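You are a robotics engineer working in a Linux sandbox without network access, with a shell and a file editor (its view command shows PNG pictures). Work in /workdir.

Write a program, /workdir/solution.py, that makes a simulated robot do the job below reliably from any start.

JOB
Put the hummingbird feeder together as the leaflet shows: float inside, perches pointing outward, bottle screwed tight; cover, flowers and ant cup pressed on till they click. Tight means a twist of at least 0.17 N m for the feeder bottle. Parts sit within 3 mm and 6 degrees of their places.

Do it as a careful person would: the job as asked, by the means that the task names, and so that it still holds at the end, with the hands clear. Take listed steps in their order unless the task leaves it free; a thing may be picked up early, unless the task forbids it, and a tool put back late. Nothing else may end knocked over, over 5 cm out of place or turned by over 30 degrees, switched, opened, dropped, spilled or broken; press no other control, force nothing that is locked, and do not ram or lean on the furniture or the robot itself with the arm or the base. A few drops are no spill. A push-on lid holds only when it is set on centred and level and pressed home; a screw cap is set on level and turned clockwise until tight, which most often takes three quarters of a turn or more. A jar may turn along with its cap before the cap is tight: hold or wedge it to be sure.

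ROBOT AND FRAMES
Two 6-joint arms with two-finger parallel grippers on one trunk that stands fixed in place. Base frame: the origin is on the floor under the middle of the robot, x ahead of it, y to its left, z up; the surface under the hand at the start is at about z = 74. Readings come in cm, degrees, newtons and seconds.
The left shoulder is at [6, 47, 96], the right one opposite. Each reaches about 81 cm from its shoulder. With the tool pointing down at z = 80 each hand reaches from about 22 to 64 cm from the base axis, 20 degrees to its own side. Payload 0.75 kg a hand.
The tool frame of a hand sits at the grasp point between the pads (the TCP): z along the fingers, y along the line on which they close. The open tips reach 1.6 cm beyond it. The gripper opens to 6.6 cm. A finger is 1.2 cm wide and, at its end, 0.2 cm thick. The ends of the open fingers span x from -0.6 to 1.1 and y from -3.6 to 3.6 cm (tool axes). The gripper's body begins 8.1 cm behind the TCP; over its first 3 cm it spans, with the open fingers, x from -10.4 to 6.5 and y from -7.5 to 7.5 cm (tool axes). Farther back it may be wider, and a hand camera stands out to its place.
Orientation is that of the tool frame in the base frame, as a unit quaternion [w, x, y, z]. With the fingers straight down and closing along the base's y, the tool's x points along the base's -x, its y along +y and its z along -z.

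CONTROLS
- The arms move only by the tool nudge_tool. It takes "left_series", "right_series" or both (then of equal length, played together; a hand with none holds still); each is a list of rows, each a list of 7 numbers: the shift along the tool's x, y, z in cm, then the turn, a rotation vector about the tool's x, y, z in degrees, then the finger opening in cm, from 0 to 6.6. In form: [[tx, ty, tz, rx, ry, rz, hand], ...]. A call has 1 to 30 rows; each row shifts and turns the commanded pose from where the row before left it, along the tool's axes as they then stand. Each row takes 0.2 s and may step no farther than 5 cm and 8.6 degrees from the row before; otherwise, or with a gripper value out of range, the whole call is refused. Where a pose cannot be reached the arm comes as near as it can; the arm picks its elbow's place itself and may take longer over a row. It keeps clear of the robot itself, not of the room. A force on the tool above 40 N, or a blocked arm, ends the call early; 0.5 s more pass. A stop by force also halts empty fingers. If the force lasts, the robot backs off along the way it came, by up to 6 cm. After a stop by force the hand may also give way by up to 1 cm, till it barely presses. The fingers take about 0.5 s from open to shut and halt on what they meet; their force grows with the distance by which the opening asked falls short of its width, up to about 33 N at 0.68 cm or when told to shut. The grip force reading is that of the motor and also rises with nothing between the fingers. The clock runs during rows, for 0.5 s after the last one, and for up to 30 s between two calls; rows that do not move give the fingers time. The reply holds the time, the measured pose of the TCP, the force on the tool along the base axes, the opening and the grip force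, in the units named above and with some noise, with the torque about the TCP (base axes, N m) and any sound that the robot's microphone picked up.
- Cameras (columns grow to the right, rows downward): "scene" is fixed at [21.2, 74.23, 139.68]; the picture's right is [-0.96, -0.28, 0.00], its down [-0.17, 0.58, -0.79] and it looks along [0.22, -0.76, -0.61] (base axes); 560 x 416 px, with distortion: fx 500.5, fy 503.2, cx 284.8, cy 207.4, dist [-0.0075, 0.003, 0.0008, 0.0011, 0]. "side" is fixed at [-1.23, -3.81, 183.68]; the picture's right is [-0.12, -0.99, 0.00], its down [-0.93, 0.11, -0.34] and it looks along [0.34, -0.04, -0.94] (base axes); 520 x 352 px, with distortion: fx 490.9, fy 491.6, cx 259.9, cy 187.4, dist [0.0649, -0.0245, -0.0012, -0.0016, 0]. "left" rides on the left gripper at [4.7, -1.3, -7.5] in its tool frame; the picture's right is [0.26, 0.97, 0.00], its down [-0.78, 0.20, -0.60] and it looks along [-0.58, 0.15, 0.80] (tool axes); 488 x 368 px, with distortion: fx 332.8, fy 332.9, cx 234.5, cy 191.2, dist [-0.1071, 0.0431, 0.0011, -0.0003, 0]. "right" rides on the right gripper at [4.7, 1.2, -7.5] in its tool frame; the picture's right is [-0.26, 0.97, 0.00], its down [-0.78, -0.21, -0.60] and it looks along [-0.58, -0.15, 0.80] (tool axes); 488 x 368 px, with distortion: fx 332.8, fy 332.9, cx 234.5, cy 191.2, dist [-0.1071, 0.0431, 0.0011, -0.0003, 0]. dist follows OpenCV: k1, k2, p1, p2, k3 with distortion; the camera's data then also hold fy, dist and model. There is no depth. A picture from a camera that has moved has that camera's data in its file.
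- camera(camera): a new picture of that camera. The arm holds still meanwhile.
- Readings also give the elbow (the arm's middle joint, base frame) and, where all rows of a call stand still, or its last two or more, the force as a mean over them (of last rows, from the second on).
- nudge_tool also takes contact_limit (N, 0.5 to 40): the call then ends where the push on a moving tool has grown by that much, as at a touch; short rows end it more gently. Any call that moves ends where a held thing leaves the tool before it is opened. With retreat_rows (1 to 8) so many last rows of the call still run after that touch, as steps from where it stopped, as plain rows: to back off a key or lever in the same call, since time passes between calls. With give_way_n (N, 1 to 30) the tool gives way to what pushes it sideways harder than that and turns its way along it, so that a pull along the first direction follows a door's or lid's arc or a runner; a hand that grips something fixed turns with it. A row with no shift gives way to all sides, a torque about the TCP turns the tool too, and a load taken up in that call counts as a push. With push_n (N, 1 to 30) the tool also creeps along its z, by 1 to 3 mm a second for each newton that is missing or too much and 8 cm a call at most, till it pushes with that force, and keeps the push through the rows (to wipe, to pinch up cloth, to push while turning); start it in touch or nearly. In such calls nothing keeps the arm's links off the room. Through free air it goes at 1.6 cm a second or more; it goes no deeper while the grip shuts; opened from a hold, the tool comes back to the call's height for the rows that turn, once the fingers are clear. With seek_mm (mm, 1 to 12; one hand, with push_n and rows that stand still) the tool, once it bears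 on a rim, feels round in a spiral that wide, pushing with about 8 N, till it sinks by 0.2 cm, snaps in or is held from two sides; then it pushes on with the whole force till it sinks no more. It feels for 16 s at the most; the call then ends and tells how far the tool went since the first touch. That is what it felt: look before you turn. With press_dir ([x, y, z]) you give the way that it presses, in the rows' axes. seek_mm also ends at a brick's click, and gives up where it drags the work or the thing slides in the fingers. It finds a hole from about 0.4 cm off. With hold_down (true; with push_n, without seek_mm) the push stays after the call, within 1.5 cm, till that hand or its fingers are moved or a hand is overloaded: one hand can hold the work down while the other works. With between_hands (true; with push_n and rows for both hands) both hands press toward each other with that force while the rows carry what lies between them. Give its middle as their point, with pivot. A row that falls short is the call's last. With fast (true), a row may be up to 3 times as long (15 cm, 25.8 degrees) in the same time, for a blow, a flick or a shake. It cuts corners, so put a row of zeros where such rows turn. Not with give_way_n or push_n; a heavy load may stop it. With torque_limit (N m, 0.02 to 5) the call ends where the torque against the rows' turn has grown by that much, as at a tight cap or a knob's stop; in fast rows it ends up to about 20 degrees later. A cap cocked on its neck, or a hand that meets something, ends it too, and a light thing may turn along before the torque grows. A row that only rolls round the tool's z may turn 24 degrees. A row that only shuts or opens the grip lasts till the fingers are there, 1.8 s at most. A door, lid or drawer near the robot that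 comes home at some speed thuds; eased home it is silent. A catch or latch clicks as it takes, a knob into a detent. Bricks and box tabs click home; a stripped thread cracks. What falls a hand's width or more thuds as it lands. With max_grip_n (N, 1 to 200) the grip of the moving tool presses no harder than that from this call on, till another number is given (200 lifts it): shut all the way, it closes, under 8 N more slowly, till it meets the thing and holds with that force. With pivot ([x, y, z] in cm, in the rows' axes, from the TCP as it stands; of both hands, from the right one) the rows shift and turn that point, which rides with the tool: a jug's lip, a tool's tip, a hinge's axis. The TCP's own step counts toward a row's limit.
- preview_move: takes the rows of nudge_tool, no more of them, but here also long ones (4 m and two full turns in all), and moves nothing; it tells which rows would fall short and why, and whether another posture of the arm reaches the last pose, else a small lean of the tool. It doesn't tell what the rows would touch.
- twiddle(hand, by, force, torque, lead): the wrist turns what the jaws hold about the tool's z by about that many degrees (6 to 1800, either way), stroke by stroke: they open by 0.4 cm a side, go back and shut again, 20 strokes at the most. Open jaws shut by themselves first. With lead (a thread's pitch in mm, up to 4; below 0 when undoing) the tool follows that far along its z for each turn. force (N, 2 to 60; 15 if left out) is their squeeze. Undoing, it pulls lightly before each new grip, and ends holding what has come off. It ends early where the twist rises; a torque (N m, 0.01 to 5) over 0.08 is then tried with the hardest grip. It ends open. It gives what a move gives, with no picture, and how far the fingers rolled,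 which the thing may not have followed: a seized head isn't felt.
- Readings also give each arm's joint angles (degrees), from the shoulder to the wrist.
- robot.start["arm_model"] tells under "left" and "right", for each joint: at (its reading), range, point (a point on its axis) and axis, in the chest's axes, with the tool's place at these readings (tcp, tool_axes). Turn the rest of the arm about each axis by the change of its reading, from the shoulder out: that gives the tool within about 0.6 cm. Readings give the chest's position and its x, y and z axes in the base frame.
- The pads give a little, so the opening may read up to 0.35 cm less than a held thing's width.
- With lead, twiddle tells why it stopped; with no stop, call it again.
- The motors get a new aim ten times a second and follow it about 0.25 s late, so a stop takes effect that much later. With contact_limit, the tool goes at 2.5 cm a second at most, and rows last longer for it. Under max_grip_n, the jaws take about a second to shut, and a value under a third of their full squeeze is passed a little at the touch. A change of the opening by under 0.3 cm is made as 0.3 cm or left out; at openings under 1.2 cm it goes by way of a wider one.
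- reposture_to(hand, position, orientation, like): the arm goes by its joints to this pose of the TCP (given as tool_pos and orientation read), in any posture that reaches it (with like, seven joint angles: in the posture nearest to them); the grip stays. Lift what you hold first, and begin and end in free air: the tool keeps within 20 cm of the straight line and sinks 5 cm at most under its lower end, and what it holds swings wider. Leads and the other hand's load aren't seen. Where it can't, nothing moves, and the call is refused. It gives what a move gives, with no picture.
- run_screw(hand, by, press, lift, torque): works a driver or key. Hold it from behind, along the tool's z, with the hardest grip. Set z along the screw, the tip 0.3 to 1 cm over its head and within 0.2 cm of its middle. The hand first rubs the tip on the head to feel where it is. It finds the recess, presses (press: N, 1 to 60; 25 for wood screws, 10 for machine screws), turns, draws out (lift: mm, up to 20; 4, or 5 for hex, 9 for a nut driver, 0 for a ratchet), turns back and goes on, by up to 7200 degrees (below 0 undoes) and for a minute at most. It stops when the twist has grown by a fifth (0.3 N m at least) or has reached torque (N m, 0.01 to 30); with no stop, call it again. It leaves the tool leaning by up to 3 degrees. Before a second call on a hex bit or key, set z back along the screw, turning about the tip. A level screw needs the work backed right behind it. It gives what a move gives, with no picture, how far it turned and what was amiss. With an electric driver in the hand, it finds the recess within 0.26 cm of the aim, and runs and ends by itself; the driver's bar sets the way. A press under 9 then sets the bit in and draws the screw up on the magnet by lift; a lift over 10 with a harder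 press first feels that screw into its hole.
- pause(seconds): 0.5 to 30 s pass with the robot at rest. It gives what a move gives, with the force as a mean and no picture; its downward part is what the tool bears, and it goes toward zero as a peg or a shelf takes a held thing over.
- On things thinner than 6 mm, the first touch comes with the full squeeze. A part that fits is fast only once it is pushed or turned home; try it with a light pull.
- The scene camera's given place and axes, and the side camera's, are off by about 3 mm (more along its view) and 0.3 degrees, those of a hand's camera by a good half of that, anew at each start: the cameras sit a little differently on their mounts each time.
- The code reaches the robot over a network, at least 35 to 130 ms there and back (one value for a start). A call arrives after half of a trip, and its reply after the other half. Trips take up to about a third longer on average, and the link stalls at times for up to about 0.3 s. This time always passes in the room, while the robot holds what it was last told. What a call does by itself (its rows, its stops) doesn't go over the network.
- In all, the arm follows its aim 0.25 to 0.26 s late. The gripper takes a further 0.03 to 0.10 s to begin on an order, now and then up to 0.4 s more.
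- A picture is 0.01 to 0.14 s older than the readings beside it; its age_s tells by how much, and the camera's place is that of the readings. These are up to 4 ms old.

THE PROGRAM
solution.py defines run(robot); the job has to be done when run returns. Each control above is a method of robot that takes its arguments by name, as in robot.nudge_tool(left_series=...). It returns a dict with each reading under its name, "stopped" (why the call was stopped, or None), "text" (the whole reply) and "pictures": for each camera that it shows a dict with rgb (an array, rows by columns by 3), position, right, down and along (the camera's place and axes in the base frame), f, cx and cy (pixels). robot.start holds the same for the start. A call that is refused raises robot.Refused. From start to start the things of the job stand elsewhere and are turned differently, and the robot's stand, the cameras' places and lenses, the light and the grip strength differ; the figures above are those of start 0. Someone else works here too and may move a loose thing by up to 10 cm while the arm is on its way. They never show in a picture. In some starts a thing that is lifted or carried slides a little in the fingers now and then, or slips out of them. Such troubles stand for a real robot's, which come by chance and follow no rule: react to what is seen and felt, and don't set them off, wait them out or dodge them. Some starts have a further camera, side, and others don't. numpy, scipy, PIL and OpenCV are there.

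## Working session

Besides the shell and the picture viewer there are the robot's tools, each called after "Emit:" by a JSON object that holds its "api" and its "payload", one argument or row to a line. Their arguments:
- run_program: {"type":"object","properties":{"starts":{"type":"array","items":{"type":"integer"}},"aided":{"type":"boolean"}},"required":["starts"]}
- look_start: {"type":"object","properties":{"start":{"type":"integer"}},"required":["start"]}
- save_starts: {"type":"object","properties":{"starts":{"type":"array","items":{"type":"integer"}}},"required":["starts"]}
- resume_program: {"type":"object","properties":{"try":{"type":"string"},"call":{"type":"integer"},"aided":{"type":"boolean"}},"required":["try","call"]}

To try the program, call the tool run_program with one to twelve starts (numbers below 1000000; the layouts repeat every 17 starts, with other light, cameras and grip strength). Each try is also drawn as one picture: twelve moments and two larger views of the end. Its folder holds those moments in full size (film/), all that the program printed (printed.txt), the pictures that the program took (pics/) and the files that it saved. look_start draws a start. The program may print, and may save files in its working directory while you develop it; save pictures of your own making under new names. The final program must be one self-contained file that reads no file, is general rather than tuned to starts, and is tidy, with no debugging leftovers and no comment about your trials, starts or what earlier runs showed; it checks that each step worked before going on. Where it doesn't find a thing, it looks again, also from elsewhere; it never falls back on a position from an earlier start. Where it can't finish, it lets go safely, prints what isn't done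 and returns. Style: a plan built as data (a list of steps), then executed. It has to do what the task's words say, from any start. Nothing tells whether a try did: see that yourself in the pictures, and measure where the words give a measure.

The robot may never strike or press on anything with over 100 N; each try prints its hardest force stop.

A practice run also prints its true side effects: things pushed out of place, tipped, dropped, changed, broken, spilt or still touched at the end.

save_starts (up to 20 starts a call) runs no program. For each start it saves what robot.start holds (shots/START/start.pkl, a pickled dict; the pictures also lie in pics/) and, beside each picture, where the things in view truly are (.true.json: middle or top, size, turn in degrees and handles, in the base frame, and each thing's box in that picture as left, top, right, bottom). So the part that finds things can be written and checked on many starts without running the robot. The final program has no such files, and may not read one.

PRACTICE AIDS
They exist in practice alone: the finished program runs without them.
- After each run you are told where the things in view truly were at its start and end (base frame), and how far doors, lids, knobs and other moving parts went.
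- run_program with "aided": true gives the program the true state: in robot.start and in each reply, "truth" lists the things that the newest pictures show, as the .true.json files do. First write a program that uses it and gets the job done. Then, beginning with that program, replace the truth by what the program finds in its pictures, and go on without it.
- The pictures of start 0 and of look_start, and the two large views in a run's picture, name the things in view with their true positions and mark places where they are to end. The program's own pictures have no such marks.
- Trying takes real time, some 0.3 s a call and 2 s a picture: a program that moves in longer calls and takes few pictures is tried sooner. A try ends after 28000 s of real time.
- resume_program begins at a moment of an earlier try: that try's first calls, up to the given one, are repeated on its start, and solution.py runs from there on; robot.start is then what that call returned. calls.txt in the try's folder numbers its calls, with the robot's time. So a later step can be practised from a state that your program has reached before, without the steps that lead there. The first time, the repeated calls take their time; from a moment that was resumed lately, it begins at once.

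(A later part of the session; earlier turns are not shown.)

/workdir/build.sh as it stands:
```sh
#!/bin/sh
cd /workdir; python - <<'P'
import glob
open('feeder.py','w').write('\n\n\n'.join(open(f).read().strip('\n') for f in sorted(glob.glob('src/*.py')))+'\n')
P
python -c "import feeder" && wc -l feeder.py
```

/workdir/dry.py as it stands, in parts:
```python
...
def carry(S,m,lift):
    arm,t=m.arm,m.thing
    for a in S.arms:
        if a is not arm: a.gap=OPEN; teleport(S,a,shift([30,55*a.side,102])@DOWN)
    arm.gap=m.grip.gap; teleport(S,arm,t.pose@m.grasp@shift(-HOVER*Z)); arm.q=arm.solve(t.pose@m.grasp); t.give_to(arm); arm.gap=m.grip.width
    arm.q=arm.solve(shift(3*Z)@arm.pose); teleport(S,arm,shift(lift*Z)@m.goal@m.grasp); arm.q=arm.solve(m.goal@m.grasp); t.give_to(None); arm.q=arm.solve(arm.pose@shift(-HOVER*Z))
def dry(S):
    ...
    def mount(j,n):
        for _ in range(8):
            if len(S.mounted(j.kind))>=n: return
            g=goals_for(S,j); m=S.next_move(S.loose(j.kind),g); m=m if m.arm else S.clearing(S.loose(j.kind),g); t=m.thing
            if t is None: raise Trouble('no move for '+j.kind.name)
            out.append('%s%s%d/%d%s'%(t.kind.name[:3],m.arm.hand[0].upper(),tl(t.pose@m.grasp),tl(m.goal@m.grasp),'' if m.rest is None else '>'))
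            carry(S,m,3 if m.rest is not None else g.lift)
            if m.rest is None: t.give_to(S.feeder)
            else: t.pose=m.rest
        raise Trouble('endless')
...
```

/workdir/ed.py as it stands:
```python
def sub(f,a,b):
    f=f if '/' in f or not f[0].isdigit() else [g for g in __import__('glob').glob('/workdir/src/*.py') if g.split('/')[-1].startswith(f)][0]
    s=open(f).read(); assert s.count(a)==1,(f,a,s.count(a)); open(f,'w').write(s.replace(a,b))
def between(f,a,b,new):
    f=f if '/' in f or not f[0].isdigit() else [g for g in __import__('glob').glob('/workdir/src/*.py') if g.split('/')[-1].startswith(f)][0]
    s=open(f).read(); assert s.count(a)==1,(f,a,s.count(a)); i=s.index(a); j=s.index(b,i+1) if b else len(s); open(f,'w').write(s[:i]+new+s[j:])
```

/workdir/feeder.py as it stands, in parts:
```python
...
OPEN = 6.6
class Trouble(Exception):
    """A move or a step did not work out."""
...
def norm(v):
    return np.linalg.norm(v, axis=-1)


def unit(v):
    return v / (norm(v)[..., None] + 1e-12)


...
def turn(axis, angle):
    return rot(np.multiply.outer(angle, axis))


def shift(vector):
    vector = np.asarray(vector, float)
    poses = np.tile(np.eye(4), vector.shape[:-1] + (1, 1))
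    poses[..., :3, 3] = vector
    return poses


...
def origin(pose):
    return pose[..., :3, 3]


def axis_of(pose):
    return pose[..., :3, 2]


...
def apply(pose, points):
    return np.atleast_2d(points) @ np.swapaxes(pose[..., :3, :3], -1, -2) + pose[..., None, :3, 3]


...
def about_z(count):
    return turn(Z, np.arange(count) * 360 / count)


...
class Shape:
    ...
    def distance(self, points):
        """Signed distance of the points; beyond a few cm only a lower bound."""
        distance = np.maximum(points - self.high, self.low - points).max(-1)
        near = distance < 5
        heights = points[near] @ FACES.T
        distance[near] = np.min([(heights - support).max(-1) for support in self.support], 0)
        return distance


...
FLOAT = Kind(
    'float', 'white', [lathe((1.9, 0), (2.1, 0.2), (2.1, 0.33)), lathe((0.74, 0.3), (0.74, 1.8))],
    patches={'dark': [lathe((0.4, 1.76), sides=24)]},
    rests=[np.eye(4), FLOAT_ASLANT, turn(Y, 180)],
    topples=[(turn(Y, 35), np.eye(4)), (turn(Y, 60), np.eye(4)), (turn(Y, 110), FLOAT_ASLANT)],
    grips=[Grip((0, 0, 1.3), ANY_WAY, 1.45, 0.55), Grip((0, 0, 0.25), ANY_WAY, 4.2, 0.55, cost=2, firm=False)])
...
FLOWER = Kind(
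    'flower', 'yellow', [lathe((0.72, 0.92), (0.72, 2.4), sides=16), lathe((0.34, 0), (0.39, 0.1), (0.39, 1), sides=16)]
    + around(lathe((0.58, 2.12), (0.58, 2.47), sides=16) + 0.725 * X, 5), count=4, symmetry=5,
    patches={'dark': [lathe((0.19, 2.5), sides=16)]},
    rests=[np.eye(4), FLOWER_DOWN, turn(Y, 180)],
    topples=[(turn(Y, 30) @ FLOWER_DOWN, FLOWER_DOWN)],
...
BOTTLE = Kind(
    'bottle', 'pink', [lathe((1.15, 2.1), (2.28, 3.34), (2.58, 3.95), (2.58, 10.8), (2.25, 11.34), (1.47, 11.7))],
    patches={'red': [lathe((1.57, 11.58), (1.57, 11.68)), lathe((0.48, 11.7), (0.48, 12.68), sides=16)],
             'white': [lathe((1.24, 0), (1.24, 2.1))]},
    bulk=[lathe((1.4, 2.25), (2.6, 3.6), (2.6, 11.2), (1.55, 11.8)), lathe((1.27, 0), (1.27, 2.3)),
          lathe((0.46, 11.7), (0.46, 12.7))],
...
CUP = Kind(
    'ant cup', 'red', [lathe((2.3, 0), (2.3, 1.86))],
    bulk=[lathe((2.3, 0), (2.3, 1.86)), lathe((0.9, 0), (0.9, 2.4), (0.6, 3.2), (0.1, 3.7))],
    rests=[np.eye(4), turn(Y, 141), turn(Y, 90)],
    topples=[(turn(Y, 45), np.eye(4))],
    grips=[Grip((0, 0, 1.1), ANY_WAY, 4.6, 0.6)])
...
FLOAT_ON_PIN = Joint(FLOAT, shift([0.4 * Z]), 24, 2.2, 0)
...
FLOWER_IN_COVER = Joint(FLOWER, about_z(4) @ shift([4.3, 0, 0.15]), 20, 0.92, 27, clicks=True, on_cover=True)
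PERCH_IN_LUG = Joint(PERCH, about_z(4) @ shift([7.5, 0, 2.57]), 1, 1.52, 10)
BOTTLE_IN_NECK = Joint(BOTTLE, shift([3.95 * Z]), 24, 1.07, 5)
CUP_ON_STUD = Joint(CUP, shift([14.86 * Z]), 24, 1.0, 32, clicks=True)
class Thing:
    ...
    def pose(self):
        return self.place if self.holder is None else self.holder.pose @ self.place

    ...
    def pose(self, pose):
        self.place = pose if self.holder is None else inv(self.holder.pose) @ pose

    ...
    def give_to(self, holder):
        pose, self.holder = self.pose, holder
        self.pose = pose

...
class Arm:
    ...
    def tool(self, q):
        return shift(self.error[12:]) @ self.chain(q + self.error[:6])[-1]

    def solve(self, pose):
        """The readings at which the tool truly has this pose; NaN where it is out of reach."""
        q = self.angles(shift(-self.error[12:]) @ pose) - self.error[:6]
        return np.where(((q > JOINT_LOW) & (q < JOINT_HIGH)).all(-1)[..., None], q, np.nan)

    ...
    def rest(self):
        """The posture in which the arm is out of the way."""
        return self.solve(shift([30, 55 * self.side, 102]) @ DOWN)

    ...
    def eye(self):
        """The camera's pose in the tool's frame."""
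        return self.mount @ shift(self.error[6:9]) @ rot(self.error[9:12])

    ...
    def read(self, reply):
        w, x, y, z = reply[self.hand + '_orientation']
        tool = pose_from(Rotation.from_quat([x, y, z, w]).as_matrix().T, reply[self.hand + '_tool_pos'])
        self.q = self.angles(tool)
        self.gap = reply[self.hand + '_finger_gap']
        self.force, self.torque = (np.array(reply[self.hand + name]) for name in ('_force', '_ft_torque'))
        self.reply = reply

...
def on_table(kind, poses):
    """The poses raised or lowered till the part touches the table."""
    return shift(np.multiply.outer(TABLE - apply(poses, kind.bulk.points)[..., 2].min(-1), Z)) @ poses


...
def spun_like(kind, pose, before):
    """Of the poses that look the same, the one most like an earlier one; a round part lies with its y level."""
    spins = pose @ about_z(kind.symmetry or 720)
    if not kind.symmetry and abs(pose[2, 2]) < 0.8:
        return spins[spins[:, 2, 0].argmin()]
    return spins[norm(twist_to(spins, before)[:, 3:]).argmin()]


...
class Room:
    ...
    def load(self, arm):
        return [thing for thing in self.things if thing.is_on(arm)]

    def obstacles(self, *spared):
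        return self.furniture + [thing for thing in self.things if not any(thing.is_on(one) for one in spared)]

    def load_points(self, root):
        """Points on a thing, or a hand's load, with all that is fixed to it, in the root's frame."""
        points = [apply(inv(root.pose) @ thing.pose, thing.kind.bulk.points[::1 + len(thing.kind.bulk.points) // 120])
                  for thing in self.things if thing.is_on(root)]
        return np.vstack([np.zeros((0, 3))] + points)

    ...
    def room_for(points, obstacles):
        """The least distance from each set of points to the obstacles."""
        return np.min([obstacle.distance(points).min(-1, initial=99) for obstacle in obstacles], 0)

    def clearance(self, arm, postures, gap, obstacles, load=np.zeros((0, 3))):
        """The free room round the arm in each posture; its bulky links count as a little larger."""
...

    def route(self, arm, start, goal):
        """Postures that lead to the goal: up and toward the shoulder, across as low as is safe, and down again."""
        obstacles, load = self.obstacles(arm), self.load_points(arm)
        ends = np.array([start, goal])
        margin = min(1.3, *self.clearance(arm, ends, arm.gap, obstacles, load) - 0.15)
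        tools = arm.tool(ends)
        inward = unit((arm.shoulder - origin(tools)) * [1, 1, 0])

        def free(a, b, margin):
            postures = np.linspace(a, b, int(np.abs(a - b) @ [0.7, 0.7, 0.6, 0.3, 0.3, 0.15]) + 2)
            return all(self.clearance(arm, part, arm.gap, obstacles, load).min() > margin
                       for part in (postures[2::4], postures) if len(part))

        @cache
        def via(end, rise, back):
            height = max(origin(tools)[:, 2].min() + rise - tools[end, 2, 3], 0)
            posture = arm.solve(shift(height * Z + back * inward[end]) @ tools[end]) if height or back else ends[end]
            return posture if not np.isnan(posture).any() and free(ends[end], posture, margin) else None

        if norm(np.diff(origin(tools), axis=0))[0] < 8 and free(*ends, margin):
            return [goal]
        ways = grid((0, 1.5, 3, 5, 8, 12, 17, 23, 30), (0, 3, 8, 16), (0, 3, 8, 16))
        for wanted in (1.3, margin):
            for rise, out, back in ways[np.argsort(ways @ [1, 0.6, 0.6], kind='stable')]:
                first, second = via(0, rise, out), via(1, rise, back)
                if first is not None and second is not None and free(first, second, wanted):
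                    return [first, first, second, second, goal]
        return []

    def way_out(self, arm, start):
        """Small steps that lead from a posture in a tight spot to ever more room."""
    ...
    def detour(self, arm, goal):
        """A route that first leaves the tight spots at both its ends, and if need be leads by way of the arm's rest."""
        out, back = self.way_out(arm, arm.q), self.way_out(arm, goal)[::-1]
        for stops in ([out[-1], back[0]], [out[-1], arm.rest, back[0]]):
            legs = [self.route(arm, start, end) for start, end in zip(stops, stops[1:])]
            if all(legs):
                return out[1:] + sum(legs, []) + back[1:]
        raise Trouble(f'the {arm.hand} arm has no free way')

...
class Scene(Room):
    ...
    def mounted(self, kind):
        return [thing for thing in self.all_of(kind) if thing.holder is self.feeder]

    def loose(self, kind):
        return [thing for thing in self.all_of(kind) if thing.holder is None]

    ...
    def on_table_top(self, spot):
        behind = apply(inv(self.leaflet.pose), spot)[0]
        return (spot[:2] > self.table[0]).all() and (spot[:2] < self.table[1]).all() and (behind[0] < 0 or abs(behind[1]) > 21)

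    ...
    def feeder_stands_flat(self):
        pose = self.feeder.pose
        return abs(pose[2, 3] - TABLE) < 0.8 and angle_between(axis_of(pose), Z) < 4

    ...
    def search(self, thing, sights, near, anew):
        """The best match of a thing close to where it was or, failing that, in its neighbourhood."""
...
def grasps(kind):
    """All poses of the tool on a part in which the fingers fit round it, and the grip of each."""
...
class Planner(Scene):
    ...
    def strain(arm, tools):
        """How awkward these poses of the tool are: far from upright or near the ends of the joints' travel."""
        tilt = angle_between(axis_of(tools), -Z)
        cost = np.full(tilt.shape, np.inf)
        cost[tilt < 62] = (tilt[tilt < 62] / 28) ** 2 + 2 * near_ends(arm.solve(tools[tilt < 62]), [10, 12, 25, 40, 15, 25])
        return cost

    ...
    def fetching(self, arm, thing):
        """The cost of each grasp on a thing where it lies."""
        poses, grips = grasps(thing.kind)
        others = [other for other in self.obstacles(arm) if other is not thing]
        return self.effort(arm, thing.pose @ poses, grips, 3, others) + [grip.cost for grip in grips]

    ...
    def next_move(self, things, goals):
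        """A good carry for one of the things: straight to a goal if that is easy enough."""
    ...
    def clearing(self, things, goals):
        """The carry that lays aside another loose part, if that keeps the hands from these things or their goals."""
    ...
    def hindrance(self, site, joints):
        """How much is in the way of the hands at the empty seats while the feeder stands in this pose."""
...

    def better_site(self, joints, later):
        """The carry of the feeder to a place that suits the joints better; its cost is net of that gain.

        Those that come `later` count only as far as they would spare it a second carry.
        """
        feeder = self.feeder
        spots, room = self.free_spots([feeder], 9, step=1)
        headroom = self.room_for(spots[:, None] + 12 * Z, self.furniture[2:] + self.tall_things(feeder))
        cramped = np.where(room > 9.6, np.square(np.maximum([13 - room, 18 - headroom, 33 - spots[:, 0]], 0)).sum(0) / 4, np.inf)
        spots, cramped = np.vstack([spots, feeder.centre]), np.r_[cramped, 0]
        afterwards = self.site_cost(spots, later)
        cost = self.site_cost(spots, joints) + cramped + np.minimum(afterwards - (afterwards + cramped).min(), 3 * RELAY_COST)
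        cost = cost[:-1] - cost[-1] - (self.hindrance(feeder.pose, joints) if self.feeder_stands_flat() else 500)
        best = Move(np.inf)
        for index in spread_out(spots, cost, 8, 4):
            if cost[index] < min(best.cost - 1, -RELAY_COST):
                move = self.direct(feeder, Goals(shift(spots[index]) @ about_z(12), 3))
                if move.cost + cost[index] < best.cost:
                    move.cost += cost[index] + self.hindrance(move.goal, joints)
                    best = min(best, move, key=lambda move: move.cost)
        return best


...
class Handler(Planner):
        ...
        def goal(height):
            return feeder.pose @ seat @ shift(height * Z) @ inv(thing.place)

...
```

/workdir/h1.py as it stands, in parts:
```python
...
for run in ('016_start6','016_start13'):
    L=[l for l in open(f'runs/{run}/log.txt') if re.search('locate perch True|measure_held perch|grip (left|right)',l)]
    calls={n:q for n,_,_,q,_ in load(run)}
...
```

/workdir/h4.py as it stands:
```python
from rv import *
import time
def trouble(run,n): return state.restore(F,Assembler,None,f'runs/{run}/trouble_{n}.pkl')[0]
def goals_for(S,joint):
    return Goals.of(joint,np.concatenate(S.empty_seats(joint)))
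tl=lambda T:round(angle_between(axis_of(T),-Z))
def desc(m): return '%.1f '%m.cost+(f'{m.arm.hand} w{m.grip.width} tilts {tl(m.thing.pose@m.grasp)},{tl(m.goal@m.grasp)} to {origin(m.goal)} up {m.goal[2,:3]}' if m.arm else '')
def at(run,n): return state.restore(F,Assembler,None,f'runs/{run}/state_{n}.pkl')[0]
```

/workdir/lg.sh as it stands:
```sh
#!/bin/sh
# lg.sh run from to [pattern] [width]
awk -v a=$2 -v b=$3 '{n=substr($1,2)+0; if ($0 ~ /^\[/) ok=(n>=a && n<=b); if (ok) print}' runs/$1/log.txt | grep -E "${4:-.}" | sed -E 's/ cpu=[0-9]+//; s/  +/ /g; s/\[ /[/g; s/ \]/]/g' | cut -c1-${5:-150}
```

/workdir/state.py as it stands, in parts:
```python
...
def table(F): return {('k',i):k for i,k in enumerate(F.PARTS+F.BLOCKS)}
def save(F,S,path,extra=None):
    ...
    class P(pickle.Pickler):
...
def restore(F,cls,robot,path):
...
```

```bash
cd /workdir && python - <<'E'
from ed import *
sub('35','''    """Of the poses that look the same, the one most like an earlier one; a round part lies with its y level."""
    spins = pose @ about_z(kind.symmetry or 720)
    if not kind.symmetry and abs(pose[2, 2]) < 0.8:
        return spins[spins[:, 2, 0].argmin()]
''','''    """Of the poses that look the same, the one most like an earlier one or, for a part on its side, like its rests."""
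    spins = pose @ about_z(kind.symmetry or 720)
    if abs(pose[2, 2]) < 0.8:
        return spins[(spins[:, 2, :3] @ np.sum(kind.rests, 0)[2, :3]).argmax()]
''')
E
./build.sh; cat > k12.py <<'E'
from dry import *
S=trouble('038_start162',258); f=S.loose(FLOWER)[0]; f.pose=spun_like(FLOWER,f.pose,f.pose); print(f.pose[2,:3])
for _ in range(4):
    g=goals_for(S,FLOWER_IN_COVER); m=S.next_move([f],g); print(desc(m))
    if m.rest is None: break
    f.pose=m.rest
for k in (FLOAT,CUP,BOTTLE):
    for r in k.rests: print(k.name,r[2,:3],spun_like(k,turn(Z,40)@r@turn(Z,77),np.eye(4))[2,:3])
E
python k12.py; ./lg.sh 038_start162 175 196 "STEP|MOVE|PRINT|SINK|locate|measure|sits|send|grip" 260
```

```text
2171 feeder.py
[-0.75  0.54  0.39]
13.8 left w2.54 tilts 8,7 to [28.4  15.21 74.32] up [-0.75  0.54  0.37]
7.1 left w2.54 tilts 30,37 to [44.66 19.93 76.24] up [-0.  0.  1.]
float [0. 0. 1.] [0. 0. 1.]
float [-0.73  0.   -0.68] [-0.73 -0.   -0.68]
float [-0.  0. -1.] [-0.  0. -1.]
ant cup [0. 0. 1.] [0. 0. 1.]
ant cup [-0.63  0.   -0.78] [-0.63 -0.   -0.78]
ant cup [-1.  0.  0.] [-1. -0.  0.]
bottle [0. 0. 1.] [0. 0. 1.]
bottle [-1.  0.  0.] [-1. -0.  0.]
[175 t=267] locate flower 0.9229645897059537 [0.08 0.03 -0.17 0.26 0.48 -0.25] score 0.92 share 0.89 pts 83 ERR [-0.1 0.2 -0.1] tilt 1/0
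[178 t=269] locate flower 0.9284414251795705 [-0. -0. -0.07 0.17 0.26 0.22] score 0.93 share 0.89 pts 187 ERR [-0.1 0.2 -0.2] tilt 1/0
[180 t=271] grip left 2.29 [-1.2 0.5 3.8] 32.0
[182 t=273] measure_held flower 0.82/75 [-0.05 -0.02 0.12 -0.13 -0.26 0.21] ERR [-0.1 0.2 -0.1] tilt 1/1
[183 t=275] send left 21 {} gap 0.0 F [-1.4, 2.2, 0.9] T [-0.02, 0.06, 0.01] {'stopped': 'stopped in row 6 (left hand): the held thing left the tool; the commanded pose is now the measured one'}
[183 t=275] PRINT the left arm was stopped: stopped in row 6 (left hand): the held thing left the tool; the commanded pose is now the measured one
[184 t=276] grip left 0.0 [-1.4 0.2 0.5] 24.0
[187 t=278] locate flower 0.8027887589081619 [-4.38 1.82 0.3 -58.64 -33.17 -7.] score 0.80 share 0.73 pts 49 ERR [-0.1 0.2 -0.] tilt 68/68
[189 t=280] locate flower 0.8376530651668772 [-0.04 0. 0.02 0.75 0.59 -1.07] score 0.84 share 0.82 pts 149 ERR [-0.2 0.2 0.] tilt 67/68
[189 t=280] MOVE next_move 0.1 flower left w 2.48 tilts 0 0 from [33.02 36.45 75.23] up [-0. 0. 1.] to [36.07 20.06 76.24] 
[191 t=287] locate flower 0.9548387096774194 [-0.05 0.05 -0.15 -0.23 0.84 -2.52] score 0.95 share 0.95 pts 88 ERR [-0.2 0.4 -0.1] tilt 1/0
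[194 t=289] locate flower 0.9304597620517425 [-0.01 0.02 -0.08 0.02 -0.09 -0.02] score 0.93 share 0.90 pts 185 ERR [-0.2 0.4 -0.2] tilt 1/0
[196 t=291] grip left 2.32 [-0.7 -0.5 2.3] 32.0
```

```bash
cd /workdir; cat > k13.py <<'E'
import glob,re
for f in sorted(glob.glob('runs/0[23]*_start*/log.txt')):
    L=open(f).read().split('\n')
    for i,l in enumerate(L):
        if 'PRINT' in l and 'held thing left' in l:
            mv=[x for x in L[:i] if 'MOVE' in x][-1]; snd=[x for x in L[:i] if 'send' in x][-1]
            since=sum('measure_held' in x for x in L[L.index(mv):i])
            loc=[x for x in L[i:i+14] if 'locate' in x and 'ERR' in x and float(x.split('score')[0].split('[')[1].split()[-1])>0][:2]
            m=re.search(r'MOVE \S+ \S+ (\S+).*from \[(.*?)\].*to \[(.*?)\]',mv); r=re.search(r'send \S+ (\d+)',snd); row=re.search(r'row (\d+)',l)
            print(f[5:17],m.group(1),'from',m.group(2).split(),'looks',since,'row',row.group(1),'/',r.group(1),[re.search(r'\[([^\]]*)\] score',x).group(1).split()[:3] for x in loc[:1]],loc[-1].split('tilt')[-1] if loc else None)
E
python k13.py
```

```text
Traceback (most recent call last):
  File "/workdir/k13.py", line 8, in <module>
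    loc=[x for x in L[i:i+14] if 'locate' in x and 'ERR' in x and float(x.split('score')[0].split('[')[1].split()[-1])>0][:2]
                                                                  ~~~~~^^^^^^^^^^^^^^^^^^^^^^^^^^^^^^^^^^^^^^^^^^^^^^^
ValueError: could not convert string to float: 'True'
```

```bash
cd /workdir && sed -i "s/ and float(x.split('score')\[0\].split('\[')\[1\].split()\[-1\])>0/ and x.split('score')[0].split('[')[1].split()[-1] not in ('0','False')/; s/'runs\/0\[23\]\*_start/'runs\/03*_start/" k13.py && python k13.py
```

```text
030_start36/ flower from ['58.16', '33.4', '75.23'] looks 1 row 18 / 22 [['2.49', '-2.', '2.45']]  179/180
033_start40/ cover from ['35.64', '36.65', '75.56'] looks 0 row 4 / 4 [['-0.16', '0.28', '0.13']]  0/0
035_start124 feeder from ['53.02', '8.37', '76.52'] looks 1 row 11 / 18 [['0.51', '-10.73', '0.02']]  0/6
035_start127 perch from ['49.49', '-30.16', '74.54'] looks 1 row 5 / 18 [['1.26', '-2.32', '-1.3']]  90/90
036_start124 perch from ['38.11', '6.39', '74.57'] looks 1 row 9 / 24 [['-0.74', '-8.53', '-1.43']]  90/90
037_start143 flower from ['54.6', '22.67', '75.23'] looks 1 row 8 / 30 [['0.04', '1.45', '0.3']]  68/68
037_start143 flower from ['35.36', '30.24', '75.21'] looks 1 row 18 / 20 [['2.07', '7.79', '-1.19']]  68/68
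037_start148 flower from ['51.56', '27.56', '75.23'] looks 0 row 4 / 4 [['2.06', '2.02', '0.32']]  68/68
038_start155 flower from ['38.63', '22.82', '75.23'] looks 1 row 7 / 12 [['2.07', '7.7', '-0.02']]  0/0
038_start157 ant from ['41.19', '-33.2', '74.93'] looks 1 row 7 / 20 [['-0.18', '-10.55', '2.82']]  142/143
038_start162 flower from ['27.21', '18.4', '75.23'] looks 1 row 6 / 21 [['-4.38', '1.82', '0.3']]  67/68
038_start166 feeder from ['29.32', '0.57', '76.53'] looks 0 row 4 / 4 [['0.09', '0.28', '0.01']]  38/38
```

```bash
cd /workdir && cat > drop.py <<'E'
"""offline planning only: a part lies somewhere between its place and the feeder, in any of its rests; is a series of carries found?"""
from dry import *
import re
JO={1:FLOAT_ON_PIN,7:FLOWER_IN_COVER,12:PERCH_IN_LUG,14:BOTTLE_IN_NECK,16:CUP_ON_STUD}
rng=np.random.default_rng(int(sys.argv[1]))
for run in sys.argv[2:]:
    steps={int(m.group(2)):int(m.group(1)) for m in re.finditer(r'\[(\d+) [^\]]*\] STEP (\d+)',open(f'runs/{run}/log.txt').read())}
    for st,j in JO.items():
        if st not in steps: continue
        for rep in range(2):
            S,i=state.restore(F,Assembler,None,f'runs/{run}/state_{steps[st]}.pkl'); kind=j.kind
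            if not S.loose(kind): continue
            t=S.loose(kind)[0]; rest=kind.rests[rng.integers(1,len(kind.rests)) if kind is not BOTTLE else 1]; home=t.centre
            for _ in range(200):
                u=rng.uniform(0,1); c=home*(1-u)+S.feeder.centre*u+rng.normal(0,4,3); c[2]=0
                pose=on_table(kind,shift(c)@turn(Z,rng.uniform(0,360))@rest@turn(Z,rng.integers(kind.symmetry or 24)*360/(kind.symmetry or 24))@shift(-kind.looks.centre))
                if S.on_table_top(c) and c[0]>S.table[0,0]+2 and norm((c-S.feeder.centre)[:2])>6.5 and S.room_for(apply(pose,kind.bulk.points),S.obstacles(t)[1:])>.05: break
            else: continue
            t.pose=spun_like(kind,pose,t.pose); n=len(S.mounted(kind))+1; out=[]; t0=time.time(); c0=t.centre; d=norm((c0-S.feeder.centre)[:2]); state.save(F,S,'scratch/tmp%s.pkl'%sys.argv[1],st)
            for a in S.arms: a.q=a.rest; a.gap=OPEN
            try:
                for _ in range(10):
                    if len(S.mounted(kind))>=n: break
                    g=goals_for(S,j); m=S.next_move([t],g); m=m if m.arm else S.clearing([t],g)
                    if m.arm is None:
                        m=S.better_site([j],()) if S.cover_seat is not None else m
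                        if m.cost>-6: raise Trouble('no move')
                        out.append('[feeder]'); carry(S,m,3); continue
                    x=m.thing; out.append('%s%s%d/%d%s'%(x.kind.name[:3],m.arm.hand[0].upper(),tl(x.pose@m.grasp),tl(m.goal@m.grasp),'' if m.rest is None else '>'))
                    carry(S,m,3 if m.rest is not None else g.lift)
                    if m.rest is None: x.give_to(S.feeder)
                    else: x.pose=m.rest
                else: raise Trouble('endless')
            except Trouble as e:
                name='scratch/drop_%s_%s_%d_%d.pkl'%(sys.argv[1],run,st,rep); os.replace('scratch/tmp%s.pkl'%sys.argv[1],name); out.append('!!! %s %s'%(e,name))
            print(run,kind.name,'at %.0f,%.0f d%.1f up'%(c0[0],c0[1],d),rest[2,:3].round(1),*out,'%.0fs'%(time.time()-t0),flush=True)
E
(python drop.py 1 038_start148 038_start153 038_start154 038_start155 038_start156 038_start157 037_start141 037_start142 > scratch/drop_1.txt 2>&1 &); timeout 570 python drop.py 2 038_start158 038_start159 038_start160 038_start161 038_start166 037_start143 037_start146 037_start147 > scratch/drop_2.txt 2>&1; wc -l scratch/drop_?.txt; grep -h '!!!\|Error' scratch/drop_?.txt
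```

```text
   65 scratch/drop_1.txt
   63 scratch/drop_2.txt
  128 total
038_start153 flower at 43,16 d8.4 up [-0.8  0.5  0.4] !!! no move scratch/drop_1_038_start153_7_0.pkl 11s
038_start155 bottle at 64,-18 d37.1 up [-1.  0.  0.] !!! no move scratch/drop_1_038_start155_14_0.pkl 9s
038_start160 perch at 61,-34 d11.4 up [ 0.  0. -1.] perR0/0> perR30/38> perR40/36> !!! the right arm has no free way scratch/drop_2_038_start160_12_0.pkl 11s
037_start146 ant cup at 74,-32 d43.0 up [-1.  0.  0.] !!! no move scratch/drop_2_037_start146_16_0.pkl 2s
```

```bash
cd /workdir && sleep 60; wc -l scratch/drop_?.txt; grep -h '!!!\|Error' scratch/drop_?.txt; cat > k14.py <<'E'
from dry import *
import collections
JO={1:FLOAT_ON_PIN,7:FLOWER_IN_COVER,12:PERCH_IN_LUG,14:BOTTLE_IN_NECK,16:CUP_ON_STUD}
for name in sys.argv[1:]:
    S,st=state.restore(F,Assembler,None,name); j=JO[st]; f=S.loose(j.kind)[0]; print(name,f.centre,axis_of(f.pose),'feeder',S.feeder.centre,'table',S.table.ravel(),'leaflet',origin(S.leaflet.pose))
    poses,grips=grasps(j.kind); tools=f.pose@poses
    for arm in S.arms:
        c=S.fetching(arm,f); st_=S.strain(arm,tools); why=collections.Counter()
        for i in np.flatnonzero(np.isfinite(st_)):
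            q=arm.solve(np.array([tools[i],tools[i]@shift(-2*Z),tools[i]@shift(-5*Z),shift(3*Z)@tools[i]]))
            if np.isnan(q).any(): why['reach']+=1; continue
            r=sorted((float(S.clearance(arm,q,grips[i].gap,[o]).min()),o.kind.name) for o in S.obstacles(arm) if o is not f)[0]
            why[r[1] if r[0]<=.1 else 'ok']+=1
        print(' ',arm.hand,'finite',np.isfinite(c).sum(),dict(why))
E
python k14.py $(grep -h '!!!' scratch/drop_?.txt | grep -o 'scratch/\S*')
```

```text
   68 scratch/drop_1.txt
   63 scratch/drop_2.txt
  131 total
038_start153 flower at 43,16 d8.4 up [-0.8  0.5  0.4] !!! no move scratch/drop_1_038_start153_7_0.pkl 11s
038_start155 bottle at 64,-18 d37.1 up [-1.  0.  0.] !!! no move scratch/drop_1_038_start155_14_0.pkl 9s
038_start160 perch at 61,-34 d11.4 up [ 0.  0. -1.] perR0/0> perR30/38> perR40/36> !!! the right arm has no free way scratch/drop_2_038_start160_12_0.pkl 11s
037_start146 ant cup at 74,-32 d43.0 up [-1.  0.  0.] !!! no move scratch/drop_2_037_start146_16_0.pkl 2s
scratch/drop_1_038_start153_7_0.pkl [42.66 16.26 74.73] [-0.46 -0.81  0.37] feeder [39.36 24.   76.53] table [ 26.4 -74.   82.   62.4] leaflet [62.  -4.8 74. ]
  left finite 0 {'table': 50, 'feeder': 88, 'block': 2, 'reach': 13, 'flower': 1}
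  right finite 0 {'table': 3}
scratch/drop_1_038_start155_14_0.pkl [ 64.19 -17.88  76.59] [0.42 0.91 0.  ] feeder [31.36 -0.61 76.59] table [ 22.4 -64.4  78.   71.6] leaflet [58.4  4.8 74. ]
  left finite 0 {}
  right finite 0 {'leaflet': 100, 'table': 16, 'block': 7, 'reach': 8}
scratch/drop_2_038_start160_12_0.pkl [ 61.27 -34.06  75.55] [ 0. -0. -1.] feeder [ 54.62 -43.34  76.77] table [ 25.2 -59.6  81.2  77.2] leaflet [62.4  9.6 74. ]
  left finite 0 {}
  right finite 26 {'perch': 19, 'ok': 26, 'feeder': 12, 'flower': 2, 'table': 25, 'neighbour': 11, 'ledge': 1, 'reach': 1}
scratch/drop_2_037_start146_16_0.pkl [ 74.48 -32.02  76.3 ] [-0.3  -0.95  0.  ] feeder [39.69 -6.71 76.58] table [ 25.6 -69.2  81.2  66.8] leaflet [62.4 -0.8 74. ]
  left finite 0 {}
  right finite 0 {'table': 14, 'leaflet': 4, 'reach': 4}
```

```bash
cd /workdir && python - <<'E'
from ed import *
sub('70','''    def better_site(self, joints, later):''','''    def hems_in(self, joints):
        """Whether a part that is still to come lies close by the feeder where no hand gets at it."""
        near = [part for joint in joints for part in self.loose(joint.kind) if norm(part.centre - self.feeder.centre) < 14]
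        return any(all(np.isinf(self.fetching(arm, part)).all() for arm in self.arms) for part in near)

    def better_site(self, joints, later):''')
sub('70','''        cost = cost[:-1] - cost[-1] - (self.hindrance(feeder.pose, joints) if self.feeder_stands_flat() else 500)
''','''        staying = self.hindrance(feeder.pose, joints) + 80 * self.hems_in(joints) if self.feeder_stands_flat() else 500
        cost = cost[:-1] - cost[-1] - staying
''')
E
./build.sh; cat > k15.py <<'E'
from dry import *
import dry as D
JO={1:FLOAT_ON_PIN,7:FLOWER_IN_COVER,12:PERCH_IN_LUG,14:BOTTLE_IN_NECK,16:CUP_ON_STUD}
ot=D.teleport
def tp(S,arm,pose):
    try: ot(S,arm,pose)
    except Trouble:
        obs=S.obstacles(arm); load=S.load_points(arm)
        who=lambda q: sorted((round(float(S.clearance(arm,q[None],arm.gap,[o],load)[0]),2),o.kind.name) for o in obs)[:3]
        print('fail',arm.hand,'from',origin(arm.pose),tl(arm.pose),arm.q,who(arm.q),'to',origin(pose),tl(pose),arm.solve(pose),who(arm.solve(pose)),[t.kind.name for t in S.load(arm)])
        for s in (arm.q,arm.solve(pose)):
            w=S.way_out(arm,s); print('  out',[who(q)[0] for q in w],'to rest',len(S.route(arm,w[-1],arm.rest)))
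        raise
D.teleport=tp
for name in sys.argv[1:]:
    S,st=state.restore(F,Assembler,None,name); j=JO[st]; t=S.loose(j.kind)[0]
    for a in S.arms: a.q=a.rest; a.gap=OPEN
    try:
      for _ in range(8):
        g=goals_for(S,j); m=S.next_move([t],g)
        if m.arm is None:
            m=S.better_site([j],()); print('feeder',desc(m)); carry(S,m,3); continue
        print(desc(m)); carry(S,m,3 if m.rest is not None else g.lift)
        if m.rest is None: break
        t.pose=m.rest
    except Trouble as e: print(e)
E
python k15.py scratch/drop_1_038_start153_7_0.pkl scratch/drop_2_038_start160_12_0.pkl; grep -h '!!!\|Error' scratch/drop_?.txt
```

```text
2177 feeder.py
feeder -79.9 left w3.9 tilts 0,0 to [55.4 44.  74. ] up [0. 0. 1.]
6.2 left w2.54 tilts 38,30 to [51.1  44.18 76.17] up [0. 0. 1.]
30.3 right w0.75 tilts 0,0 to [ 57.72 -31.01  74.8 ] up [ 0.  0. -1.]
23.6 right w0.75 tilts 30,38 to [ 41.01 -37.62  74.9 ] up [ 0.93  0.   -0.37]
13.4 right w1.3 tilts 40,36 to [ 41.01 -39.34  76.31] up [0.24 0.   0.97]
fail right from [ 41.01 -42.81  80.66] 38 [ -12.59   25.4   118.46   44.49   55.47 -137.31] [(1.32, 'neighbour'), (4.63, 'perch'), (4.88, 'feeder')] to [ 41.01 -33.1   79.8 ] 40 [ 37.84  37.3   97.83 -33.53  73.67 143.22] [(2.17, 'perch'), (4.03, 'table'), (4.15, 'block')] []
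  out [(1.32, 'neighbour'), (1.78, 'neighbour'), (1.9, 'neighbour'), (1.9, 'neighbour'), (1.9, 'neighbour'), (1.9, 'neighbour'), (1.9, 'neighbour'), (1.93, 'neighbour'), (1.93, 'neighbour'), (1.93, 'neighbour'), (1.96, 'neighbour')] to rest 0
  out [(2.17, 'perch'), (4.49, 'perch')] to rest 5
the right arm has no free way
038_start153 flower at 43,16 d8.4 up [-0.8  0.5  0.4] !!! no move scratch/drop_1_038_start153_7_0.pkl 11s
038_start155 bottle at 64,-18 d37.1 up [-1.  0.  0.] !!! no move scratch/drop_1_038_start155_14_0.pkl 9s
038_start160 perch at 61,-34 d11.4 up [ 0.  0. -1.] perR0/0> perR30/38> perR40/36> !!! the right arm has no free way scratch/drop_2_038_start160_12_0.pkl 11s
037_start146 ant cup at 74,-32 d43.0 up [-1.  0.  0.] !!! no move scratch/drop_2_037_start146_16_0.pkl 2s
```

```bash
cd /workdir && cat > k16.py <<'E'
from dry import *
S,st=state.restore(F,Assembler,None,'scratch/drop_2_038_start160_12_0.pkl'); arm=S.arms[1]; arm.gap=2.6
arm.q=np.array([-12.59,25.4,118.46,44.49,55.47,-137.31]); obs=S.obstacles(arm)
who=lambda q: 'unreach' if np.isnan(q).any() else sorted((round(float(S.clearance(arm,q[None],arm.gap,[o])[0]),1),o.kind.name) for o in obs)[0]
inward=unit((arm.shoulder-origin(arm.pose))*[1,1,0]); print(axis_of(arm.pose),arm.pose[:3,0],arm.rest,who(arm.rest))
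for h in (0,3,5,8,12,17,23,30):
    print(h,[who(arm.solve(shift(h*Z+b*inward)@arm.pose)) for b in (0,3,8,16)])
q=arm.solve(shift(12*Z)@arm.pose)
if not np.isnan(q).any(): print(q,[who(x) for x in np.linspace(q,arm.rest,8)])
E
python k16.py
```

```text
[-0.    0.62 -0.79] [ 0.   -0.79 -0.62] [-17.95 -19.33 117.66  -1.55  80.87 -19.49] (8.4, 'neighbour')
0 [(1.3, 'neighbour'), (1.1, 'neighbour'), (0.7, 'neighbour'), (-0.0, 'neighbour')]
3 [(2.4, 'neighbour'), (2.4, 'neighbour'), (2.4, 'neighbour'), (2.2, 'neighbour')]
5 [(4.4, 'neighbour'), (4.3, 'neighbour'), (3.9, 'neighbour'), (3.0, 'neighbour')]
8 [(4.6, 'neighbour'), (4.6, 'neighbour'), (4.0, 'neighbour'), (3.0, 'neighbour')]
12 [(4.9, 'neighbour'), (4.6, 'neighbour'), (5.9, 'neighbour'), (5.2, 'neighbour')]
17 [(7.1, 'neighbour'), (6.7, 'neighbour'), (6.2, 'neighbour'), (6.2, 'neighbour')]
23 [(12.2, 'neighbour'), (12.2, 'neighbour'), (12.2, 'neighbour'), (12.2, 'neighbour')]
30 [(17.1, 'neighbour'), (16.9, 'neighbour'), (16.9, 'neighbour'), (16.9, 'neighbour')]
[ -12.59    9.43  113.47   37.55   71.01 -121.6 ] [(4.9, 'neighbour'), (5.4, 'neighbour'), (5.1, 'neighbour'), (7.1, 'neighbour'), (6.6, 'neighbour'), (6.2, 'neighbour'), (6.8, 'neighbour'), (8.4, 'neighbour')]
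```

```bash
cd /workdir && cat >> k16.py <<'E'
print('direct to rest',len(S.route(arm,arm.q,arm.rest)))
for k in range(3):
    w=S.way_out(arm,arm.q); T=arm.tool(w[-1]); print('end',origin(T),tl(T),w[-1],who(w[-1]),len(S.route(arm,w[-1],arm.rest)))
    print('  up',[who(arm.solve(shift(h*Z)@T)) for h in (1,2,3,4,5,8,12)])
arm.gap=2.2
print('direct to rest',len(S.route(arm,arm.q,arm.rest)))
E
python k16.py | tail -8
```

```text
direct to rest 0
end [ 37.92 -41.59  81.96] 42 [ -14.21   18.32  131.16   56.56   50.72 -144.37] (1.9, 'neighbour') 0
  up [(0.9, 'neighbour'), (1.9, 'neighbour'), (2.9, 'neighbour'), (3.9, 'neighbour'), (4.5, 'neighbour'), (5.3, 'neighbour'), (5.7, 'neighbour')]
end [ 39.16 -40.07  80.78] 27 [  -1.29   23.46  115.44   26.49   56.78 -122.04] (4.8, 'feeder') 5
  up [(4.6, 'feeder'), (5.0, 'feeder'), (5.0, 'feeder'), (5.0, 'feeder'), (5.0, 'feeder'), (7.5, 'feeder'), (8.6, 'neighbour')]
end [ 43.37 -44.19  79.94] 32 [ -10.68   28.96  109.76   34.34   57.42 -126.87] (2.0, 'neighbour') 0
  up [(0.9, 'neighbour'), (1.9, 'neighbour'), (2.9, 'neighbour'), (3.9, 'neighbour'), (4.0, 'neighbour'), (4.0, 'neighbour'), (4.4, 'neighbour')]
direct to rest 0
```

```bash
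cd /workdir && python - <<'E'
from ed import *
sub('50','def route(self, arm, start, goal):','def route(self, arm, start, goal, room=1.3):')
sub('50','margin = min(1.3, *self','margin = min(room, *self')
sub('50','for wanted in (1.3, margin):','for wanted in (room, margin):')
sub('50','''        """A route that first leaves the tight spots at both its ends, and if need be leads by way of the arm's rest."""''',
'''        """A route that first leaves the tight spots at its ends; if need be by way of the arm's rest, or with less room."""''')
sub('50','''        for stops in ([out[-1], back[0]], [out[-1], arm.rest, back[0]]):
            legs = [self.route(arm, start, end) for start, end in zip(stops, stops[1:])]
''','''        for room, stops in itertools.product((1.3, 0.5), ([out[-1], back[0]], [out[-1], arm.rest, back[0]])):
            legs = [self.route(arm, start, end, room) for start, end in zip(stops, stops[1:])]
''')
E
./build.sh; python k15.py scratch/drop_2_038_start160_12_0.pkl; cat scratch/drop_?.txt | awk '{n=gsub(/>/,">"); c[$2" "n]++} END{for(k in c) print k,c[k]}' | sort
```

```text
2177 feeder.py
30.3 right w0.75 tilts 0,0 to [ 57.72 -31.01  74.8 ] up [ 0.  0. -1.]
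23.6 right w0.75 tilts 30,38 to [ 41.01 -37.62  74.9 ] up [ 0.93  0.   -0.37]
13.4 right w1.3 tilts 40,36 to [ 41.01 -39.34  76.31] up [0.24 0.   0.97]
fail right from [ 41.01 -42.81  80.66] 38 [ -12.59   25.4   118.46   44.49   55.47 -137.31] [(1.32, 'neighbour'), (4.63, 'perch'), (4.88, 'feeder')] to [ 41.01 -33.1   79.8 ] 40 [ 37.84  37.3   97.83 -33.53  73.67 143.22] [(2.17, 'perch'), (4.03, 'table'), (4.15, 'block')] []
  out [(1.32, 'neighbour'), (1.78, 'neighbour'), (1.9, 'neighbour'), (1.9, 'neighbour'), (1.9, 'neighbour'), (1.9, 'neighbour'), (1.9, 'neighbour'), (1.93, 'neighbour'), (1.93, 'neighbour'), (1.93, 'neighbour'), (1.96, 'neighbour')] to rest 0
  out [(2.17, 'perch'), (4.49, 'perch')] to rest 5
the right arm has no free way
ant 0 1
ant 1 20
ant 2 11
bottle 0 14
bottle 1 9
float 1 5
float 2 10
float 3 1
flower 0 7
flower 1 17
flower 2 4
perch 1 17
perch 2 12
perch 3 3
```

```bash
cd /workdir && cat >> k16.py <<'E'
arm.gap=2.6
print([who(arm.solve(shift(h*Z)@arm.pose))[0] for h in np.arange(0,4,.25)])
q=arm.solve(shift(12*Z)@arm.pose); print([who(x)[0] for x in np.linspace(arm.q,q,30)])
for o in obs:
    if o.kind.name=='neighbour': print(o.kind.bulk.low,o.kind.bulk.high)
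P=apply(arm.pose,HAND_BODY); print(P[np.argsort(P[:,1])[:8]])
E
python k16.py | tail -12
```

```text
[1.3, 1.5, 1.7, 0.2, 0.4, 0.7, 0.9, 1.2, 1.4, 1.7, 1.9, 2.2, 2.4, 2.7, 2.9, 3.2]
[1.3, 1.6, 0.2, 0.6, 1.0, 1.4, 1.9, 2.3, 2.7, 3.1, 3.5, 3.9, 4.3, 4.4, 4.4, 4.4, 4.4, 4.4, 4.4, 4.4, 4.8, 5.0, 5.0, 5.0, 5.0, 4.9, 4.9, 4.9, 4.9, 4.9]
[   0. -200.    0.] [200.  -59.6  92. ]
[ 0.  77.2  0. ] [200. 200.  92.]
[[ 37.01 -60.12  96.32]
 [ 45.01 -60.12  96.32]
 [ 37.01 -58.28  93.96]
 [ 45.01 -58.27  93.96]
 [ 37.01 -56.97  98.78]
 [ 45.01 -56.97  98.78]
 [ 37.01 -56.43  91.59]
 [ 45.01 -56.43  91.59]]
```

```bash
cd /workdir && python - <<'E'
from ed import *
sub('00','near = distance < 5','near = distance < 7')
E
./build.sh; python k15.py scratch/drop_2_038_start160_12_0.pkl; (python dry.py 033_start45 030_start31 030_start34 030_start35 030_start36 030_start37 030_start39 030_start41  > scratch/dry_e1.txt 2>&1 &); python dry.py 030_start42 030_start46 033_start32 033_start33 033_start38 033_start40 033_start43 033_start44 033_start47 > scratch/dry_e2.txt 2>&1; sleep 10; cat scratch/dry_e?.txt | cut -c1-260
```

```text
2177 feeder.py
30.3 right w0.75 tilts 0,0 to [ 57.72 -31.01  74.8 ] up [ 0.  0. -1.]
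23.6 right w0.75 tilts 30,38 to [ 41.01 -37.62  74.9 ] up [ 0.93  0.   -0.37]
13.4 right w1.3 tilts 40,36 to [ 41.01 -39.34  76.31] up [0.24 0.   0.97]
1.9 right w1.3 tilts 23,15 to [ 48.12 -47.08  76.81] up [-0. -0.  1.]
033_start45 base 39,2 floL0/0 covL7/7 floR0/0 floL0/0 floL0/0 floL7/7 [-11 R 8/7 ->50,-46] perR28/10 perR28/10 perR23/15 botR53/38> perR38/10> perR23/15 botR45/45 screw44 antR0/0 detours [] 51s
030_start31 base 38,4 floL0/0 covL0/0 floL0/0 floL0/0 floL0/0 floL0/0 perR28/10 perR33/5 perR2/2> perL23/15 perR2/20> perL23/15 botR15/15 screw53 antR15/15 detours [] 39s
030_start34 base 46,-6 floR45/33> floR0/0 covL30/30 [-9 L 30/30 ->40,23] floL0/0 floL0/0 floL0/0 floL0/0 [-23 L 30/30 ->44,-8] perR23/15 perR23/15 perR18/20 perL8/8> perR23/15 botR0/0 screw55 antR0/0 detours [] 46s
030_start35 base 44,11 floL0/0 covL0/0 floL0/0 floL0/0 floL0/0 floL0/0 [-17 L 0/0 ->32,7] perL28/10 perL8/8> perL28/10 perR17/17> perL28/10 perR3/25> perL23/15 botR45/45 screw48 antR15/15 detours [] 44s
030_start36 base 39,5 floL0/0 covL0/0 [-11 L 0/0 ->32,-0] floL0/0 floL0/0 floL0/0 floL0/0 perR28/10 perR2/2> perR28/10 perR2/2> perR28/10 perR7/7> perR28/10 botR45/45 screw53 antR0/0 detours [] 39s
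030_start37 base 28,12 floL7/7 covL7/7 floL0/0 floL0/0 floL0/0 floL0/0 [-42 L 0/0 ->32,10] perR33/5 perR3/25> perL28/10 perR8/30> perL28/10 perR26/26> perL23/15 botR15/15 screw46 antR15/15 detours [] 50s
030_start39 base 53,8 floL15/15 covL15/15 [-19 L 15/15 ->54,55] floL7/8 floL0/0 floL8/8 floL0/0 perL23/15 perR2/2> perL28/10 perR2/2> perL28/10 perR38/42> perL28/10 botR45/45> botL38/53 screw49 antR0/0> antL0/0 detours [] 50s
030_start41 base 46,9 floL0/0 covL0/0 floL0/0 floL0/0 floL7/8 floL7/8 [-12 R 38/37 ->54,-44] perR28/10 perR28/10 perL2/2> perR23/15 perL35/30> perR28/10 botR38/53 screw48 antR0/0 detours [] 36s
030_start42 base 41,2 floL0/0 covL0/0 [-13 L 0/0 ->35,2] floL0/0 floL0/0 floL0/0 floL37/45> floL45/23 perR23/15 perR28/10 perL15/15> perL28/10 perR30/38> perR40/36> perR28/10 botR45/45 screw54 antR8/7 detours [] 52s
030_start46 base 50,1 floL22/22 covL22/22 [-24 L 22/23 ->39,8] floL7/8 floL0/0 floL0/0 floL0/0 perL23/15 perR38/0 perR2/2> perL28/10 perR52/30> perL28/10 botR40/52 screw51 antR21/30> antL23/23> antL0/0 detours [] 40s
033_start32 base 40,10 floL0/0 covL0/0 [-6 L 0/0 ->33,1] floL0/0 floL0/0 floL0/0 floL0/0 perR33/5 perL2/2> perL23/15 perR12/12> perR28/10 perR17/17> perR43/44> perL33/5 botL45/45 screw53 antR0/0 detours [] 41s
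033_start33 base 30,14 floL7/7 covL7/7 floL0/0 floL0/0 floL0/0 floL8/7 [-56 R 23/22 ->48,-37] perR33/5 perR28/10 perR12/12> perR28/10 perL43/44> perR23/15 botR0/0> botR45/45 screw43 antR0/0 detours [] 40s
033_start38 base 44,-4 floL22/22 covL15/15 [-13 R 7/8 ->38,3] floL0/0 floL0/0 floL0/0 floL7/8 [-39 L 8/8 ->37,-3] perR18/20 perR28/10 perL2/2> perR28/10 perR2/2> perR28/10 botR0/0 screw54 antR0/0 detours [] 56s
033_start40 base 36,-3 floL7/7 covL7/7 floL0/0 floL23/22 floL7/7 floL7/7 perR23/15 perR2/2> perR28/10 perR12/12> perR28/10 perR7/7> perR28/10 botR37/52 screw54 antR15/15> antR0/0 detours [] 36s
033_start43 base 40,20 floL0/0 covL0/0 floL0/0 floL0/0 floL0/0 floL30/30 perL28/10 perL38/0 perR38/42> perL23/15 perR30/38> perR40/36> perL33/5 botL7/7 screw43 antR7/7> antL0/0 detours [] 52s
033_start44 base 44,-4 floL22/23 covL15/15 [-13 R 7/7 ->41,-7] floR23/22 floL15/15 floL30/30 floL38/38 perR28/10 perR23/15 perR38/0 perR12/12> perR28/10 botR45/45 screw53 antR38/21> antR0/0 detours [] 29s
033_start47 base 30,1 floL0/0 covL0/0 floL7/7 floL0/0 floL0/0 floL38/45> floL38/30 [-37 R 0/0 ->48,-48] perR28/10 perR38/0 perR33/5 perR15/15> perR28/10 botR7/8> botR38/53 screw42 antR12/12> antR51/45> antR0/0 detours [9, 10] 62s
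```

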